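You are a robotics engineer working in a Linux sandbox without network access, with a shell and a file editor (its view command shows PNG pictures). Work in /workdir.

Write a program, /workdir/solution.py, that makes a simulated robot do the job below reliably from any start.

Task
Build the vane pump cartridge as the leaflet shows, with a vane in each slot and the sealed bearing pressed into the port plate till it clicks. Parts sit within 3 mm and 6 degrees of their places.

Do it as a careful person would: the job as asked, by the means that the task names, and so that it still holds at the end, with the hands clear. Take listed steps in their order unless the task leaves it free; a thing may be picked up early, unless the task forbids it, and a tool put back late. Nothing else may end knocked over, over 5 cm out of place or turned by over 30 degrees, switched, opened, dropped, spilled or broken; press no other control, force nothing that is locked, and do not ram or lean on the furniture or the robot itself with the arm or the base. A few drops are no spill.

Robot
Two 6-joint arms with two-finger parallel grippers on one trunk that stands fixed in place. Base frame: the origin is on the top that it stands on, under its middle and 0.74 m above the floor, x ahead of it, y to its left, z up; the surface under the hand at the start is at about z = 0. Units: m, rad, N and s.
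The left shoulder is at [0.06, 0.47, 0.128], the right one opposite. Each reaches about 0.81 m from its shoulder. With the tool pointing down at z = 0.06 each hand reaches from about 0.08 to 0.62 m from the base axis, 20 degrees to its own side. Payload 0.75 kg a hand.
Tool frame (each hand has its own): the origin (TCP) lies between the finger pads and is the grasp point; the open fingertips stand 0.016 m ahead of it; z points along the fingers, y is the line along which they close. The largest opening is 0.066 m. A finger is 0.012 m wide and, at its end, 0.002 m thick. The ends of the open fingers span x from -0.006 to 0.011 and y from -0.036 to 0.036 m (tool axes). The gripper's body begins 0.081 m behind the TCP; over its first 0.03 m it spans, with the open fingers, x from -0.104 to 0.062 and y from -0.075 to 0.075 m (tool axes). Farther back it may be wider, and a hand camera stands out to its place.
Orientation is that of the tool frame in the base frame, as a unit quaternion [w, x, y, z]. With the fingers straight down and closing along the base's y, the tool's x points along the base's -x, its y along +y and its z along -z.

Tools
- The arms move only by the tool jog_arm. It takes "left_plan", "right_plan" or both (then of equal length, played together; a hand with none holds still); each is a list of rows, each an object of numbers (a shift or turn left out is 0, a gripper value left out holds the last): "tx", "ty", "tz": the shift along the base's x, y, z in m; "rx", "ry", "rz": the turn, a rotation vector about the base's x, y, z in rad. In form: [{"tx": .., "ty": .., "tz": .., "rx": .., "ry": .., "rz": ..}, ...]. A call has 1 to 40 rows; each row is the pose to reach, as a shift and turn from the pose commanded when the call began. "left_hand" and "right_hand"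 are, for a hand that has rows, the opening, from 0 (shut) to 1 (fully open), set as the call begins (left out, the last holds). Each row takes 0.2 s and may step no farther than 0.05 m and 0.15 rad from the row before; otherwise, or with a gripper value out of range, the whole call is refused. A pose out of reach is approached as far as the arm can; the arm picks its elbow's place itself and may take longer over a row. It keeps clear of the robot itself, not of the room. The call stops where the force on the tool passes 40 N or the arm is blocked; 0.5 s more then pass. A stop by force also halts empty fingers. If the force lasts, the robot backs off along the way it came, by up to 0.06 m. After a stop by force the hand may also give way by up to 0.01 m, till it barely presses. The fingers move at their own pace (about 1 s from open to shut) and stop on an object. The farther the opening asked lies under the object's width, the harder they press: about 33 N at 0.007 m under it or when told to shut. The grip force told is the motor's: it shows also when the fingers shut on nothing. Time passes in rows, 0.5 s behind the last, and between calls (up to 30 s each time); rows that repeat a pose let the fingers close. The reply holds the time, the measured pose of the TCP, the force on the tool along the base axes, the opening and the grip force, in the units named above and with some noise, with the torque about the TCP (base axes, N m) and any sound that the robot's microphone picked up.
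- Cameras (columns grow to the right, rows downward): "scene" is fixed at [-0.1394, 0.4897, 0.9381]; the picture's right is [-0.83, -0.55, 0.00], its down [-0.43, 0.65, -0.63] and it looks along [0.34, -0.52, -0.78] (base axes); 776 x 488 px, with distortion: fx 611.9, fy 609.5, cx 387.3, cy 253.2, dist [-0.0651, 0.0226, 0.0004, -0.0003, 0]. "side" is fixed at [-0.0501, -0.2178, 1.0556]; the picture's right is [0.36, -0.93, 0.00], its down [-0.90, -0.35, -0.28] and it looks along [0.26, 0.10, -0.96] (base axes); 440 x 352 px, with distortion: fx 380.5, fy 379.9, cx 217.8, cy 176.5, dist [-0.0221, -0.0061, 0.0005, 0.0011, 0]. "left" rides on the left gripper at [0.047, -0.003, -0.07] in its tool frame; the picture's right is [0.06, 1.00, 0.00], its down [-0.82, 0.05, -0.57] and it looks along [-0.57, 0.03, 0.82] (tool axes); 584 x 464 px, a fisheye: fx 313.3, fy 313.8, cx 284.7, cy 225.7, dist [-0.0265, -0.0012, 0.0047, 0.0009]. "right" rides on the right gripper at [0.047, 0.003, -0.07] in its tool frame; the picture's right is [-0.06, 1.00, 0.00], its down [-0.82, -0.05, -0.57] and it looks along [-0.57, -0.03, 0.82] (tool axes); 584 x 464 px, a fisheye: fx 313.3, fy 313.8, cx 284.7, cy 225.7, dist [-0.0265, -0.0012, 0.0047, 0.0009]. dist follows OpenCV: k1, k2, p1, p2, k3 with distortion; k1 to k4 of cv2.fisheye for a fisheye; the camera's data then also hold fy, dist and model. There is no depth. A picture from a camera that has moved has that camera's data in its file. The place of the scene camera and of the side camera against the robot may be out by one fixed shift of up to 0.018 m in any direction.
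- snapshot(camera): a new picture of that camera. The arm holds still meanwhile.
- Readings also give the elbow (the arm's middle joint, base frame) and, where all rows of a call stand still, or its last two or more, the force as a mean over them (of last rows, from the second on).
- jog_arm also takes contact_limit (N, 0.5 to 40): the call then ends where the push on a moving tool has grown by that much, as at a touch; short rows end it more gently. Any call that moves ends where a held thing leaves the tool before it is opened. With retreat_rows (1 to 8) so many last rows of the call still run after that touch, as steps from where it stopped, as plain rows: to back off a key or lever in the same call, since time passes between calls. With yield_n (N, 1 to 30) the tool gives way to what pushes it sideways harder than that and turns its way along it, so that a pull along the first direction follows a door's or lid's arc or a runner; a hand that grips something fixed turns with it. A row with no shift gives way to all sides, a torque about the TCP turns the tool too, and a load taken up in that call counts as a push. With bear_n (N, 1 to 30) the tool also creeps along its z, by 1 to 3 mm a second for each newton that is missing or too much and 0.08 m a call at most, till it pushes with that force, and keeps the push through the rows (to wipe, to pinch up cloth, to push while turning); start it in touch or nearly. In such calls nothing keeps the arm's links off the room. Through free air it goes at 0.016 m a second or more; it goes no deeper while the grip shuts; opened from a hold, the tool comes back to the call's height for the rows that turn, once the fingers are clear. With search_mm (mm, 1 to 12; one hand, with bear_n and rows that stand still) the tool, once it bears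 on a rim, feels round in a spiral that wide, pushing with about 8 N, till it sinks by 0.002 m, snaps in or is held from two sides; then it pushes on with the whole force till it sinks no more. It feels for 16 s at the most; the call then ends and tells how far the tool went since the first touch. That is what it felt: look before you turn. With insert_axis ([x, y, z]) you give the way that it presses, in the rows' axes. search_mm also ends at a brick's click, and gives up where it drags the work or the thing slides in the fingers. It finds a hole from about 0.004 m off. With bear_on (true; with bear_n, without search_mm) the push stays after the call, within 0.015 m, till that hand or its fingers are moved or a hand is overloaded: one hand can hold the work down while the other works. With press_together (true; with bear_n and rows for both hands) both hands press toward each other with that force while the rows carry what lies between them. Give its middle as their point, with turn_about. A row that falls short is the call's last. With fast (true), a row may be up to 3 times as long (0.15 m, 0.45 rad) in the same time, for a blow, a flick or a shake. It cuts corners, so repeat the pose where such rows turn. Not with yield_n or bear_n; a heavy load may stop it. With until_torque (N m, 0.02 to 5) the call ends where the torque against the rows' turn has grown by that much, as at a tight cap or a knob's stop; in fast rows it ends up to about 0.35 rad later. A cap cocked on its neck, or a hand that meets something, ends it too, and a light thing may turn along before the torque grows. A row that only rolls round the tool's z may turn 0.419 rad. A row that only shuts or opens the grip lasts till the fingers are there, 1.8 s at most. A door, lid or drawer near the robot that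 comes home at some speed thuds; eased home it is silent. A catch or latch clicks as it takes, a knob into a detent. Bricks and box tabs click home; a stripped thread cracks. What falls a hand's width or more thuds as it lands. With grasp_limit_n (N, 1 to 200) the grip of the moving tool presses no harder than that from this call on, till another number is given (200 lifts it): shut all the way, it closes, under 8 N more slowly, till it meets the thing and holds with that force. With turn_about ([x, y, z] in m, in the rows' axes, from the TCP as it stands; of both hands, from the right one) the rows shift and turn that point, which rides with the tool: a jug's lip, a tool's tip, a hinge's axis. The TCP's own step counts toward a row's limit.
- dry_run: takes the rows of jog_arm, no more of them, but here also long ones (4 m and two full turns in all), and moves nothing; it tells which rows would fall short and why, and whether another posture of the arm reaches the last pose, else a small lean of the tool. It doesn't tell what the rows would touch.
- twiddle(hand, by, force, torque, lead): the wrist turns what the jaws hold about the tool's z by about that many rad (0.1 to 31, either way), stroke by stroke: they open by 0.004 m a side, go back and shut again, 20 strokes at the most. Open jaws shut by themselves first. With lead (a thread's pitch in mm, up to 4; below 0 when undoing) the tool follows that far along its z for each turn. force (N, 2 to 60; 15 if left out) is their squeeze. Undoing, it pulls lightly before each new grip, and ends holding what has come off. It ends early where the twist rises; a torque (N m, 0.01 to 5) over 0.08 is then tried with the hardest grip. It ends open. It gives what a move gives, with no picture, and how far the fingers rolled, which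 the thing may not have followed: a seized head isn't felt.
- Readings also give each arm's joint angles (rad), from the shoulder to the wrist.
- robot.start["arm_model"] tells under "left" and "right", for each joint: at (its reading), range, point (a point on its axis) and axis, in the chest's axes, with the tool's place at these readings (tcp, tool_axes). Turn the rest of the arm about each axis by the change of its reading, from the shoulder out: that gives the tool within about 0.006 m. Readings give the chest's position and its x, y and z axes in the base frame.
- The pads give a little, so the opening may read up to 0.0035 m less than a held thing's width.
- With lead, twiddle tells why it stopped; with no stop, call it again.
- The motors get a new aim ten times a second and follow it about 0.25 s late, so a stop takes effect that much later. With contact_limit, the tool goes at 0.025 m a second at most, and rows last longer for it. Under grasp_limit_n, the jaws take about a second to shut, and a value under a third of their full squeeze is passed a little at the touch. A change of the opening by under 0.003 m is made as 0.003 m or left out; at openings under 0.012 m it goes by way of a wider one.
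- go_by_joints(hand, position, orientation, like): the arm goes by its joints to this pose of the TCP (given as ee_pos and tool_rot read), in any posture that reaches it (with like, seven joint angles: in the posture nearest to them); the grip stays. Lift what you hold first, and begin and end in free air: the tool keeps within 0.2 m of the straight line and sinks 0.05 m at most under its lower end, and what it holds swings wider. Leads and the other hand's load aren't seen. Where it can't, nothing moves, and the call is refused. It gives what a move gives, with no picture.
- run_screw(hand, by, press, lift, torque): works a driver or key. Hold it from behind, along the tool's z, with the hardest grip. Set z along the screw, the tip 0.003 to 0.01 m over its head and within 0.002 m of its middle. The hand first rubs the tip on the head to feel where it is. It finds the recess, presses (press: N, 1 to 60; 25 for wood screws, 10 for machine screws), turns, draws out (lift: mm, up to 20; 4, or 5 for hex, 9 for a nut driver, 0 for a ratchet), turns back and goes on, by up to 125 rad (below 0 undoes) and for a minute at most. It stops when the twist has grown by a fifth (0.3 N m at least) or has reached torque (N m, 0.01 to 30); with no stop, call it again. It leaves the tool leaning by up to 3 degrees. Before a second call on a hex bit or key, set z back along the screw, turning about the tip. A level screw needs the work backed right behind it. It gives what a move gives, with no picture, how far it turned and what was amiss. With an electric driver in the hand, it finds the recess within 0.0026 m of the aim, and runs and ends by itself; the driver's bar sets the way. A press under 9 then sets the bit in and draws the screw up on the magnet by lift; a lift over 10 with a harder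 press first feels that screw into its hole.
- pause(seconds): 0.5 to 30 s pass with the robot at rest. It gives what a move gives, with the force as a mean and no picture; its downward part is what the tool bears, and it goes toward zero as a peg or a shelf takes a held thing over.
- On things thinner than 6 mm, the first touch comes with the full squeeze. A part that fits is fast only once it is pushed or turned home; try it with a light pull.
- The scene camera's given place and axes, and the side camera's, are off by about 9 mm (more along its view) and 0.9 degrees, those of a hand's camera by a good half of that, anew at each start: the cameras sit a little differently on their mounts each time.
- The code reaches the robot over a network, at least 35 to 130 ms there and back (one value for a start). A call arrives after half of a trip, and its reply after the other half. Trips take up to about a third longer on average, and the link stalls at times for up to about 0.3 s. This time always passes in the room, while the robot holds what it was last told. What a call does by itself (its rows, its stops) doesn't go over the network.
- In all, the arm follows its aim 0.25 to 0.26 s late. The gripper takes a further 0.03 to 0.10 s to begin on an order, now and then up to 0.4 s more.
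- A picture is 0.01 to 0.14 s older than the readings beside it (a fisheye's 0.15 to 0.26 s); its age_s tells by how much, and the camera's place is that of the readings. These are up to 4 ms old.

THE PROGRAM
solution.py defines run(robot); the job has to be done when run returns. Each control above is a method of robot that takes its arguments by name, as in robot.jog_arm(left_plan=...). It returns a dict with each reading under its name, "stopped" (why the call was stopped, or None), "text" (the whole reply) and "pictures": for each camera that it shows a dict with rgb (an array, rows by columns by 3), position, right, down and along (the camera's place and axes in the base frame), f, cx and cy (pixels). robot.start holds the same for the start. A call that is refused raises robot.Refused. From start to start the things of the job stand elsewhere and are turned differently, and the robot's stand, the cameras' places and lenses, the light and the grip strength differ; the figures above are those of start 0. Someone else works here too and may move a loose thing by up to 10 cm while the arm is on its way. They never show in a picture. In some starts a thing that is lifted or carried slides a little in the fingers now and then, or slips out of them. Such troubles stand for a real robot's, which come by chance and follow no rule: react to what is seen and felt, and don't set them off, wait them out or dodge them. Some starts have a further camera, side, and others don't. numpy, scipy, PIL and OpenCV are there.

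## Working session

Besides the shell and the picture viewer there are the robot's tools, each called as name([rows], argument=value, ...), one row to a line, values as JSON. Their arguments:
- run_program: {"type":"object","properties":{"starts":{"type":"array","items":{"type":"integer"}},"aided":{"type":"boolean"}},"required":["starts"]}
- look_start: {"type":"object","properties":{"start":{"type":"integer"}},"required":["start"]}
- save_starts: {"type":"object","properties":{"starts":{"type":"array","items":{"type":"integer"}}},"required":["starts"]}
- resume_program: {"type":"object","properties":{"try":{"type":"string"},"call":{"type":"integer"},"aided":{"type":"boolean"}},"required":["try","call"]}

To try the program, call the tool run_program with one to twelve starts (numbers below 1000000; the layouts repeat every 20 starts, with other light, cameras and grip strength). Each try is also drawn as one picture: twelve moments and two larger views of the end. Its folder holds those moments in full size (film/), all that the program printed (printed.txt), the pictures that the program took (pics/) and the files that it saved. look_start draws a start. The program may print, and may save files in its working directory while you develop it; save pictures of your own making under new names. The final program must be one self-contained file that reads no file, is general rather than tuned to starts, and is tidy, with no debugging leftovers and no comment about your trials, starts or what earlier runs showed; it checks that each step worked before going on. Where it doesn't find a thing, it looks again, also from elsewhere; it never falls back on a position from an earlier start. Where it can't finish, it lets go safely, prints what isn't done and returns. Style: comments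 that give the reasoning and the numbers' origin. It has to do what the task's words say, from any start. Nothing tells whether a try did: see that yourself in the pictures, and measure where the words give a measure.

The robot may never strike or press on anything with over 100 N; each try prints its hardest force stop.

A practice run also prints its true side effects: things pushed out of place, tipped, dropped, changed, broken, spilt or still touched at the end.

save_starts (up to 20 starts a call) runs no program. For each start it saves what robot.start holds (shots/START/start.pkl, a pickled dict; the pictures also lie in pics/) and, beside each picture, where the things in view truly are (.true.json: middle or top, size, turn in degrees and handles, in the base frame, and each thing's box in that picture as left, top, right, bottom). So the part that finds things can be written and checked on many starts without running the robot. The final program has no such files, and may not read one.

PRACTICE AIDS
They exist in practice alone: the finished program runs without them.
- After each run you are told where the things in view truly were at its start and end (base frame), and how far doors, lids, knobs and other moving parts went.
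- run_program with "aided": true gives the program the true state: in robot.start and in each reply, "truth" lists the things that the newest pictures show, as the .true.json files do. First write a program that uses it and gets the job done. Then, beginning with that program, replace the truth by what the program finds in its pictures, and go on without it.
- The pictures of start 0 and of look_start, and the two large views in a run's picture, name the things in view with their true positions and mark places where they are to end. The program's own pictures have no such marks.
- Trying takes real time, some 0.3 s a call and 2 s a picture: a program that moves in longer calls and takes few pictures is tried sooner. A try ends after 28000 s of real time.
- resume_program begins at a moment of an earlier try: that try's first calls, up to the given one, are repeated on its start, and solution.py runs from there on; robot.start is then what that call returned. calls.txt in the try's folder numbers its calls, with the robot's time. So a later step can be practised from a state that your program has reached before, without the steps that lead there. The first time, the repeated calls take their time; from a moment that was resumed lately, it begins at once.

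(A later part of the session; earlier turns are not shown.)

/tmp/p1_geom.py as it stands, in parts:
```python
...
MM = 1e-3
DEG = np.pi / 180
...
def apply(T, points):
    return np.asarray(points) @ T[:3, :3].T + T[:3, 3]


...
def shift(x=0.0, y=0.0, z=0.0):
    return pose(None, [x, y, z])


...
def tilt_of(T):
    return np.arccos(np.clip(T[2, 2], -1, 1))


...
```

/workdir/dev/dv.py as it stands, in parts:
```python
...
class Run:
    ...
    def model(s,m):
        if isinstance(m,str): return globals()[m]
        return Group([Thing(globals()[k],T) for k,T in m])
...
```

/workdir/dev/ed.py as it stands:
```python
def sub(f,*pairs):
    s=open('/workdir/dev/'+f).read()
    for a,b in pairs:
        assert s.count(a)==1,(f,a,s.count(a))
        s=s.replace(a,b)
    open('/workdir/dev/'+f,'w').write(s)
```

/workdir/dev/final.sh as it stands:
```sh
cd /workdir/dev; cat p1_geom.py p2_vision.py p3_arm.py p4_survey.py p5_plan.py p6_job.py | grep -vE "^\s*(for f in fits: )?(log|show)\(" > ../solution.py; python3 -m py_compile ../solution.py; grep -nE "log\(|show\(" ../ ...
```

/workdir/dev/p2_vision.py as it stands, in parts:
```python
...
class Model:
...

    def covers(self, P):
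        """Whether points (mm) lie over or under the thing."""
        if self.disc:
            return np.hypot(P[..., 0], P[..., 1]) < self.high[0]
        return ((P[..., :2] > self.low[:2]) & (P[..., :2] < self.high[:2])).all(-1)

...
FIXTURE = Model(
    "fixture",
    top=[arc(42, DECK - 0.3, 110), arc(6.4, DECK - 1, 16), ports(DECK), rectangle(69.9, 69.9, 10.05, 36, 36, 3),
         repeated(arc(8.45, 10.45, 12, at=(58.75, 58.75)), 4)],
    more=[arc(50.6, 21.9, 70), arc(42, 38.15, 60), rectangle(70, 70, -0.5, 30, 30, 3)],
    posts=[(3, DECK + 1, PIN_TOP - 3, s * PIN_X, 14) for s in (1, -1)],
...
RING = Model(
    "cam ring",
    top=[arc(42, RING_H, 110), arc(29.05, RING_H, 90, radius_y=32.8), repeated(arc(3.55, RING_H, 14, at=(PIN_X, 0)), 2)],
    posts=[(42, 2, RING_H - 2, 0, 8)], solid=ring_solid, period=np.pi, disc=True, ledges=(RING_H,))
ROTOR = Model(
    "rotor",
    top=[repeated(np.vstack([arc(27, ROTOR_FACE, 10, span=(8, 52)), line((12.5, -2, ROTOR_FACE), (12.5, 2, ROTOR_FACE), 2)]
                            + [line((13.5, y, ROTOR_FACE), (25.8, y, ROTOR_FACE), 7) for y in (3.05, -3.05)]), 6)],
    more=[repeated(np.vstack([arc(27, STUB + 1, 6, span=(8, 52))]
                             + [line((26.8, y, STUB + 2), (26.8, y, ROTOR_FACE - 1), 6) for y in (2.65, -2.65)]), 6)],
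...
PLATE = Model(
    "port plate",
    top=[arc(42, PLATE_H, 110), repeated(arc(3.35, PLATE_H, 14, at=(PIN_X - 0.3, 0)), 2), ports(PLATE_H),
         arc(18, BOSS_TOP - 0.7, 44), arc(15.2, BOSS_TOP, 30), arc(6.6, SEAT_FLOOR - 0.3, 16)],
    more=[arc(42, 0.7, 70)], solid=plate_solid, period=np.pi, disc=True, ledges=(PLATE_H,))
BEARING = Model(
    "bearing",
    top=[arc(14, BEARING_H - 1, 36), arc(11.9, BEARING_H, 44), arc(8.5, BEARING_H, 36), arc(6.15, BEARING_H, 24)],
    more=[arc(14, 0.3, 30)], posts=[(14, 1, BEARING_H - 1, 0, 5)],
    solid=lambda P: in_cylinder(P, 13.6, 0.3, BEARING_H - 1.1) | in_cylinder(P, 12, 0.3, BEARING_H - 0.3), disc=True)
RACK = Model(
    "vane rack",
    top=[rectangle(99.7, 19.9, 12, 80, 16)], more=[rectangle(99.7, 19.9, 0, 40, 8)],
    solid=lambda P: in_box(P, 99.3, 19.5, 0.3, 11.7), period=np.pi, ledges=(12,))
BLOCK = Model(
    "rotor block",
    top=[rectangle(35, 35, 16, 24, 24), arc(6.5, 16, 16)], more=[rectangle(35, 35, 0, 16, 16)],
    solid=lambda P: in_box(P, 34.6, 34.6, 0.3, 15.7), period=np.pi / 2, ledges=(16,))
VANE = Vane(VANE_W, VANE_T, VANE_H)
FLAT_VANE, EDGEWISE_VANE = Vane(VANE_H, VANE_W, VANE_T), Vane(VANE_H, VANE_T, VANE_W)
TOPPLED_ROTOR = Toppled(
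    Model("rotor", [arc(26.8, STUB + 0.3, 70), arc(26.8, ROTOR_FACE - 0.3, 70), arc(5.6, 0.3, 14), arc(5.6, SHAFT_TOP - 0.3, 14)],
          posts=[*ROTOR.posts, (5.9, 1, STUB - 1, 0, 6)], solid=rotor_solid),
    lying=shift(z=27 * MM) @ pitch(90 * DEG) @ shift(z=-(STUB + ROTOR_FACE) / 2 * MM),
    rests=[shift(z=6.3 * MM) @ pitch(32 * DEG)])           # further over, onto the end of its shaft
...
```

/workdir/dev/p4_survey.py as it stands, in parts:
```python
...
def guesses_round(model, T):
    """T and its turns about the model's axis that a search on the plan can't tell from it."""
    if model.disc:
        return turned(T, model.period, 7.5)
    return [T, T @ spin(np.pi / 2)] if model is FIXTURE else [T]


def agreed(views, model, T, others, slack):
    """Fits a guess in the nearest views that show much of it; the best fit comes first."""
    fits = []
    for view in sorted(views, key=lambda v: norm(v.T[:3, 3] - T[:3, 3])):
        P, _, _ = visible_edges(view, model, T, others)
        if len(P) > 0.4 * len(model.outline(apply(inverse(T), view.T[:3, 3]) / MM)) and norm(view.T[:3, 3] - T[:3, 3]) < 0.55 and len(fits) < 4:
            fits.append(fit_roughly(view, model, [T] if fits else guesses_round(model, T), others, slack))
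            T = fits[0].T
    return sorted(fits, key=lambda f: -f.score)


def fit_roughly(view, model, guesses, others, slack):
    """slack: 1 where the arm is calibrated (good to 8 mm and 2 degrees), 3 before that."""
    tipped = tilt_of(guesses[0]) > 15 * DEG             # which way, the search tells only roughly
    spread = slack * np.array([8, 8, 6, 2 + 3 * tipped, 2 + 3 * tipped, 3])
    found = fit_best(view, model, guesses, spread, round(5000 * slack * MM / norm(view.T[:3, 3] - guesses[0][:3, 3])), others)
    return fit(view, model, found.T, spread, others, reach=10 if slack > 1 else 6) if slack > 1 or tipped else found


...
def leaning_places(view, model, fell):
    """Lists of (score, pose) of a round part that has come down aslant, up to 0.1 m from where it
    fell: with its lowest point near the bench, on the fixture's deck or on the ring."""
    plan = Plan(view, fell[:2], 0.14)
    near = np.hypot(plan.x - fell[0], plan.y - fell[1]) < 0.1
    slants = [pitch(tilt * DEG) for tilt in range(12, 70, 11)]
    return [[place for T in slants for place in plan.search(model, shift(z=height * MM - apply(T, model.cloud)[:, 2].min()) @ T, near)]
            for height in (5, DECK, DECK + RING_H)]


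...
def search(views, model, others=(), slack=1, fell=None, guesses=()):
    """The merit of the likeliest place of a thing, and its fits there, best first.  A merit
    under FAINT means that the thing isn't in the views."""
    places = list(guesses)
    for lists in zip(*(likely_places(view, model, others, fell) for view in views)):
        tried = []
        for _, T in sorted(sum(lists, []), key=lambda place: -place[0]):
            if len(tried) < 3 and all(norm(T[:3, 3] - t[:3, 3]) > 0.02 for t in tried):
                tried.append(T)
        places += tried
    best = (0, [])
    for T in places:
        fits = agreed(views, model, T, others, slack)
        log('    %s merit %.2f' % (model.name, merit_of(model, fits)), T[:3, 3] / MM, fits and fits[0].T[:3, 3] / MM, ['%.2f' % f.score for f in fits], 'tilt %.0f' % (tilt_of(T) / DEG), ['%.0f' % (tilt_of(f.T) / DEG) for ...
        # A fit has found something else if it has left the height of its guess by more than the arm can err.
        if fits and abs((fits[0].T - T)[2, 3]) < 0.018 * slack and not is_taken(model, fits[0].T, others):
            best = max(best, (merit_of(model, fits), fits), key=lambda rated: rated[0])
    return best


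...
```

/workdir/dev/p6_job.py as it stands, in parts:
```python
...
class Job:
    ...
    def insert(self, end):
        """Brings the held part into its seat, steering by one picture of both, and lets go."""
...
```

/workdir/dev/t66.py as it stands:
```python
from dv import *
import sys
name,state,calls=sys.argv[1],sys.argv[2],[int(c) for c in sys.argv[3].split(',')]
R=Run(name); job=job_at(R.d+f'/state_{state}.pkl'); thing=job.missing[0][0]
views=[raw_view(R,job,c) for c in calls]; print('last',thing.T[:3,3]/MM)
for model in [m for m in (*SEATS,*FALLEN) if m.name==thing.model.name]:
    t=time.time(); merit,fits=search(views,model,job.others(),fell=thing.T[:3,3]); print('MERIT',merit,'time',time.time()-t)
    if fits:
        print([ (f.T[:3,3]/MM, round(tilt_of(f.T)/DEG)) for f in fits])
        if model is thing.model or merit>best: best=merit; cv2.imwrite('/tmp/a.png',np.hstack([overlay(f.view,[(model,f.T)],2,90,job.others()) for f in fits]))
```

View /tmp/a.png

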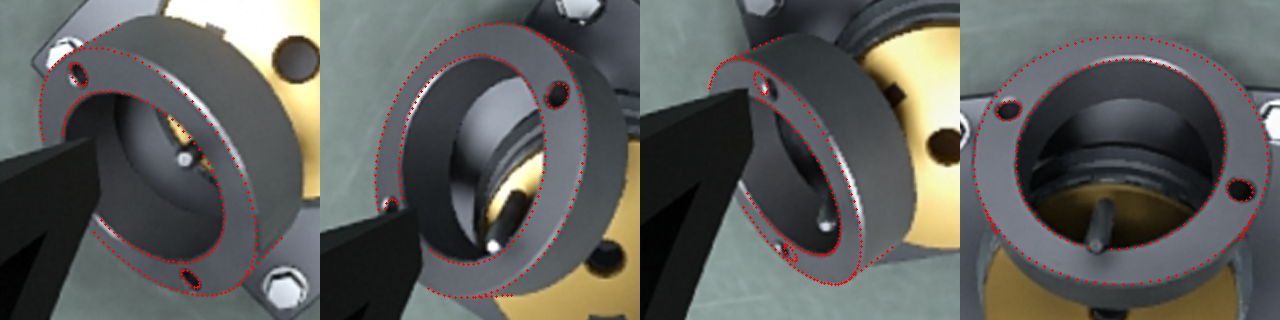

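```bash
cd /workdir/dev; cat > /tmp/e.py <<'EOF'
from ed import sub
sub('p4_survey.py',
('''            fits.append(fit_roughly(view, model, [T] if fits else guesses_round(model, T), others, slack))
''','''            if not fits and tilt_of(T) > 10 * DEG:          # its turn shows only once its slant is about right
                T = fit_roughly(view, model, guesses_round(model, T), others, slack).T
            fits.append(fit_roughly(view, model, [T] if fits else guesses_round(model, T), others, slack))
'''),
('''    tipped = tilt_of(guesses[0]) > 15 * DEG ''','''    tipped = tilt_of(guesses[0]) > 10 * DEG '''),
('''        if fits and abs((fits[0].T - T)[2, 3]) < 0.018 * slack and''','''        if fits and abs(model.bottom(fits[0].T) - model.bottom(T)) < 0.018 * slack and'''),
('''shift(z=height * MM - apply(T, model.cloud)[:, 2].min()) @ T''','''shift(z=height * MM - model.bottom(T)) @ T'''))
sub('p2_vision.py',
('''    def covers(self, P):''','''    def bottom(self, T):
        """The height (m) of its lowest point, in the pose T."""
        return apply(T, self.cloud)[:, 2].min()

    def covers(self, P):'''))
EOF
PYTHONPATH=. python3 /tmp/e.py; python3 - <<'EOF'
import sys; sys.path.insert(0,'/workdir/dev')
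from dv import *
for m in (RING,ROTOR,PLATE,BEARING,RACK,BLOCK,FIXTURE,VANE,FLAT_VANE,TOPPLED_ROTOR): print(m.name,[round(m.bottom(r)/MM,1) for r in m.rests])
EOF
python3 t66.py 052_start256 58 64,66,68 | cut -c1-170
```

```text
cam ring [np.float64(2.0)]
rotor [np.float64(15.0), np.float64(1.0)]
port plate [np.float64(0.7)]
bearing [np.float64(0.3)]
vane rack [np.float64(0.0)]
rotor block [np.float64(0.0)]
fixture [np.float64(-0.5)]
vane [np.float64(0.0)]
vane [np.float64(0.0)]
rotor [np.float64(0.2), np.float64(0.3)]
last [288.7  153.82 132.01]
    cam ring merit -0.77 [206.15 127.08   0.  ] [221.56 124.3   -6.62] ['0.23', '0.12', '0.08'] tilt 0 ['1', '1', '1']
    cam ring merit -0.18 [420.28 307.38   0.  ] [432.88 296.71  -1.17] ['0.22'] tilt 0 ['1']
    cam ring merit -0.57 [219.52  -4.14   0.  ] [221.15 -13.76   5.98] ['0.12', '0.11'] tilt 0 ['1', '1']
    cam ring merit -0.25 [237.52 150.36  10.  ] [234.82 152.64  17.34] ['0.45', '0.31', '0.19'] tilt 0 ['1', '1', '2']
    cam ring merit -0.35 [288.65 169.08  46.  ] [289.42 165.27  43.19] ['0.37', '0.34', '0.27'] tilt 0 ['3', '6', '6']
    cam ring merit 0.00 [287.15 145.08  10.  ] [] [] tilt 0 []
    cam ring merit 0.73 [243.2  151.82  18.77] [244.25 151.79  34.52] ['0.68', '0.63', '0.63'] tilt 23 ['38', '38', '38']
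    cam ring merit 0.00 [286.7  141.32  11.35] [] [] tilt 12 []
    cam ring merit -0.09 [310.7  162.32  31.83] [289.8  146.96  26.02] ['0.47', '0.46', '0.41'] tilt 45 ['34', '30', '27']
    cam ring merit -0.25 [229.7  160.82  52.35] [229.76 158.52  53.  ] ['0.38', '0.30', '0.27'] tilt 12 ['12', '1', '14']
    cam ring merit -0.28 [283.7  169.82  52.35] [285.9  169.16  49.28] ['0.34', '0.33', '0.24'] tilt 12 ['7', '6', '8']
    cam ring merit -0.03 [249.2  166.82  59.77] [240.26 154.78  39.75] ['0.49', '0.35', '0.33'] tilt 23 ['33', '19', '16']
    cam ring merit -0.49 [297.2  181.82  76.35] [297.85 181.69  80.11] ['0.35', '0.22', '0.13'] tilt 12 ['16', '16', '18']
    cam ring merit -0.45 [216.2  156.32  90.68] [219.16 156.15  82.96] ['0.35', '0.24', '0.16'] tilt 34 ['29', '27', '27']
    cam ring merit -0.59 [252.2  178.82  76.35] [261.93 181.77  77.9 ] ['0.28', '0.18', '0.15'] tilt 12 ['12', '16', '8']
MERIT 0.7337791232928949 time 35.8515510559082
[(array([244.25, 151.79,  34.52]), 38), (array([243.96, 155.11,  39.22]), 38), (array([243.66, 154.15,  38.7 ]), 38)]
```

```bash
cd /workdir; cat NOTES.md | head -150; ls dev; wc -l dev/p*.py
```

```text
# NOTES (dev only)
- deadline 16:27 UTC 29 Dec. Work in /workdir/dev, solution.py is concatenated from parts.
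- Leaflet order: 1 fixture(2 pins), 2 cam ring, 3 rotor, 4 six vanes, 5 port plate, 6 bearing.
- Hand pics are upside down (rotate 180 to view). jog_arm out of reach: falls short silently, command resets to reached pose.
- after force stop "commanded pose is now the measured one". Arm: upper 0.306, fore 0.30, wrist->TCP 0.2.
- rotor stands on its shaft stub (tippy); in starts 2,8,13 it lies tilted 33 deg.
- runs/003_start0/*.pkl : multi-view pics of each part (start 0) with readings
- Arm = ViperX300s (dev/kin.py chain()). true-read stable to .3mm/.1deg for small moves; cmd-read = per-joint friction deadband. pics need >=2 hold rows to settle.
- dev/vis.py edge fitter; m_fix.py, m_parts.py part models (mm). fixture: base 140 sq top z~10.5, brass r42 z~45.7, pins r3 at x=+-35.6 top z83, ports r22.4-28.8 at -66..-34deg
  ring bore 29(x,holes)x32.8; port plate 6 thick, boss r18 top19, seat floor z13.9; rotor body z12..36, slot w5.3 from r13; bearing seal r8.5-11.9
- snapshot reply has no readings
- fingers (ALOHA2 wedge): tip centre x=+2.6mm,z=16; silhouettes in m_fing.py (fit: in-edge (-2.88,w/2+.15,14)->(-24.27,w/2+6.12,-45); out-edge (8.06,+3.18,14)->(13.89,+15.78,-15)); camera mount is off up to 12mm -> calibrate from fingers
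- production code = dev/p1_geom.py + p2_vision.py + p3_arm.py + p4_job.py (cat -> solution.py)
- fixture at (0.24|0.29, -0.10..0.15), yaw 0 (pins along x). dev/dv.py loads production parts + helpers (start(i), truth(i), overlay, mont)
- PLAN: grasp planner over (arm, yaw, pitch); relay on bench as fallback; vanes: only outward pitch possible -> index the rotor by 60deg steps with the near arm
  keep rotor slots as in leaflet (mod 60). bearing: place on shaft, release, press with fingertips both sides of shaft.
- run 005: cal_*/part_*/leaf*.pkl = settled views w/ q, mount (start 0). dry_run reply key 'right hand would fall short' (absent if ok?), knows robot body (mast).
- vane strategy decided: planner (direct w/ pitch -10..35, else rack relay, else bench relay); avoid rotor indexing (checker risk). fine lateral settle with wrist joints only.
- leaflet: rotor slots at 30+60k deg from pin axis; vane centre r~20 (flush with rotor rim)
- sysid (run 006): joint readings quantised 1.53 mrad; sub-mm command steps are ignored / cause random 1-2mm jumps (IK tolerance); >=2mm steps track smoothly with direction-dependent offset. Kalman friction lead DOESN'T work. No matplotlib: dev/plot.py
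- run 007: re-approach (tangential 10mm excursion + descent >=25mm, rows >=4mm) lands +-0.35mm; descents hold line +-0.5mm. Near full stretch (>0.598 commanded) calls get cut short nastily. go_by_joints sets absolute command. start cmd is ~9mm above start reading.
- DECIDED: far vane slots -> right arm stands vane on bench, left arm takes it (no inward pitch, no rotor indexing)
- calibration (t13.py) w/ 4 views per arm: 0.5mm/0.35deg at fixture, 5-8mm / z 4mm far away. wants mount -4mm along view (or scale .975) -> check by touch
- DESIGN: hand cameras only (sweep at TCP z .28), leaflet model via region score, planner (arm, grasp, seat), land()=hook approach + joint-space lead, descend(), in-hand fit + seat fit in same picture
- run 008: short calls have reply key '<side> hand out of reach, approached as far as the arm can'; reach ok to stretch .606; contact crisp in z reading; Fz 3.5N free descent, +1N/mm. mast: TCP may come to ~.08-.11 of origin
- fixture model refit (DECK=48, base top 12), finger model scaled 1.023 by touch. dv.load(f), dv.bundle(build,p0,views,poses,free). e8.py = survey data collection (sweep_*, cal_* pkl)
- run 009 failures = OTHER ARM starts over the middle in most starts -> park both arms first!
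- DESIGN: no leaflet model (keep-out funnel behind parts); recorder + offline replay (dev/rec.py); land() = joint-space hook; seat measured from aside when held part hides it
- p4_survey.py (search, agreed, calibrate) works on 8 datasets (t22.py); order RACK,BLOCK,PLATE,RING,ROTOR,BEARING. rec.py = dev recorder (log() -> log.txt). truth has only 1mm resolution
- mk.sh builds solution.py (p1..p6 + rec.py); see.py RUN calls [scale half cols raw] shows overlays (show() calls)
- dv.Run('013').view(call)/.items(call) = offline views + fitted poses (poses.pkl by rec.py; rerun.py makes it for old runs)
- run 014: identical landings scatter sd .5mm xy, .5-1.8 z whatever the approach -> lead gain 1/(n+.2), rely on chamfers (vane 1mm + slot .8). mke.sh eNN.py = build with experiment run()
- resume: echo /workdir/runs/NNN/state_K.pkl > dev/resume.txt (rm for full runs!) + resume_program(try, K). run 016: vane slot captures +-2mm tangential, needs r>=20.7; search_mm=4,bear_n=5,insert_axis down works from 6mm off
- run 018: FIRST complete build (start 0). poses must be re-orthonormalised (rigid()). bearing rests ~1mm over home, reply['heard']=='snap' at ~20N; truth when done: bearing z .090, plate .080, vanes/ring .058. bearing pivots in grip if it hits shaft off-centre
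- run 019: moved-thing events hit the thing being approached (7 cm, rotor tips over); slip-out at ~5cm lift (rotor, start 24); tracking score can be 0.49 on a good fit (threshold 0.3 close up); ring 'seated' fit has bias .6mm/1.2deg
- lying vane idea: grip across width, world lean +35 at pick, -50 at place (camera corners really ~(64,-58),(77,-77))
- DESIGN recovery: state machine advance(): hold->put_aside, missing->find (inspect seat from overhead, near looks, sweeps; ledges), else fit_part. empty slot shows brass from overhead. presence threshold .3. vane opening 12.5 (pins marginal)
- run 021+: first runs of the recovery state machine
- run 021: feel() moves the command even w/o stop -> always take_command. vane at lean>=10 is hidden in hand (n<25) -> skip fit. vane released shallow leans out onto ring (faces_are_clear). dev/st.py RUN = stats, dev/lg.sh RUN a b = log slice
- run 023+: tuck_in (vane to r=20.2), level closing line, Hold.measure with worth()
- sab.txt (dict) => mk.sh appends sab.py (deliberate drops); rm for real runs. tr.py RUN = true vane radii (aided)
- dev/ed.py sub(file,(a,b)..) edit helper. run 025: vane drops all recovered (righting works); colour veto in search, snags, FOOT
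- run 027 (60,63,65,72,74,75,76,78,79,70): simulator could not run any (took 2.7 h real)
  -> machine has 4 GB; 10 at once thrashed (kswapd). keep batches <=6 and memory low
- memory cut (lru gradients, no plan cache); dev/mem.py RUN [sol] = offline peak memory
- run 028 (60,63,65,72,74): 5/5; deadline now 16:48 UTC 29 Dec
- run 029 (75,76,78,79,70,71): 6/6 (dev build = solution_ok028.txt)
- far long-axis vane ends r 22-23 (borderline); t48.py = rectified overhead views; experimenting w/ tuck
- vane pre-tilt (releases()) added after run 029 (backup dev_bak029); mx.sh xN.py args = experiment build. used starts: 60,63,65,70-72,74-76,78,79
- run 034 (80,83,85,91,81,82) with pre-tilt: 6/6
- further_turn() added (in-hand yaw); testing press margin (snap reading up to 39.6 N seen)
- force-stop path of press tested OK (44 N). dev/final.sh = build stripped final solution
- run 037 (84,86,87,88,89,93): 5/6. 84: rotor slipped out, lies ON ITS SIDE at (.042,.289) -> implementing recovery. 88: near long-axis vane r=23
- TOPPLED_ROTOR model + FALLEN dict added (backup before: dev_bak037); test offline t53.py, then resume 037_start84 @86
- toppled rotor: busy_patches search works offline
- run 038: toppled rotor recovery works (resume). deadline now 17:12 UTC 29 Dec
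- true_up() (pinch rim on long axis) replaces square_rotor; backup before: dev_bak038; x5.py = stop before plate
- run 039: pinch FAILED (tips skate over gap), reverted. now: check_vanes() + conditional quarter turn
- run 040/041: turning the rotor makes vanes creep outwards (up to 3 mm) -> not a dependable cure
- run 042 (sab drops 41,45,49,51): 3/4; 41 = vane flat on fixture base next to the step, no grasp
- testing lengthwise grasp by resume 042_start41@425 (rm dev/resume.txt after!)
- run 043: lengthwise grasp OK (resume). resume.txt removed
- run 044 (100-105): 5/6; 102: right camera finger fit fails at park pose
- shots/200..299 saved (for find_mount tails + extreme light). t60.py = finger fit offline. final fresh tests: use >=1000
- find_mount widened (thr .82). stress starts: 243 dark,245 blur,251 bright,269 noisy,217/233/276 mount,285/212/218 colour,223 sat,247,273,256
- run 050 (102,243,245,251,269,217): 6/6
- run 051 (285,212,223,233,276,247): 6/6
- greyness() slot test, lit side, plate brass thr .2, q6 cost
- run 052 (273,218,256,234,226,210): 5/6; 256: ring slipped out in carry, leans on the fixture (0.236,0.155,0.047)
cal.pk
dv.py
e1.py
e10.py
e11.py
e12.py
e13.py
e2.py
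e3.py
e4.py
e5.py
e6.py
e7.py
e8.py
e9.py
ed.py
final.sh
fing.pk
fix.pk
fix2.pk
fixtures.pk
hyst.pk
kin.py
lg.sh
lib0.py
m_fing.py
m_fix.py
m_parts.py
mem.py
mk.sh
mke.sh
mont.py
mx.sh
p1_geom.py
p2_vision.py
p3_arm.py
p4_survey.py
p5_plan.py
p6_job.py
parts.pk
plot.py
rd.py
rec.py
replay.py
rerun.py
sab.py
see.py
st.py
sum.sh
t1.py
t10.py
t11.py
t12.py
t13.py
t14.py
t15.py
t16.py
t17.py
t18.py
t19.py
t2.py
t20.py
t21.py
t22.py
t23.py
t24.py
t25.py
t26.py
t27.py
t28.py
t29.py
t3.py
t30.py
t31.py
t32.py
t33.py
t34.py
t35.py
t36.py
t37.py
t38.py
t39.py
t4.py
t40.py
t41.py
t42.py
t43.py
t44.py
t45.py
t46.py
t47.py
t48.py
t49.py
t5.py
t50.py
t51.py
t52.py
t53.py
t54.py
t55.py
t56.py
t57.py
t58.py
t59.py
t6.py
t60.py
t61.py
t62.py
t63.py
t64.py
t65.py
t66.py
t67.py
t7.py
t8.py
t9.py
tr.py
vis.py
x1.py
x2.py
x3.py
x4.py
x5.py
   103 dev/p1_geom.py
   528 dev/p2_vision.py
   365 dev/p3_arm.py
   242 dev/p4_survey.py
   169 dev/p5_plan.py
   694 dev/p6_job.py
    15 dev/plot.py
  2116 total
```

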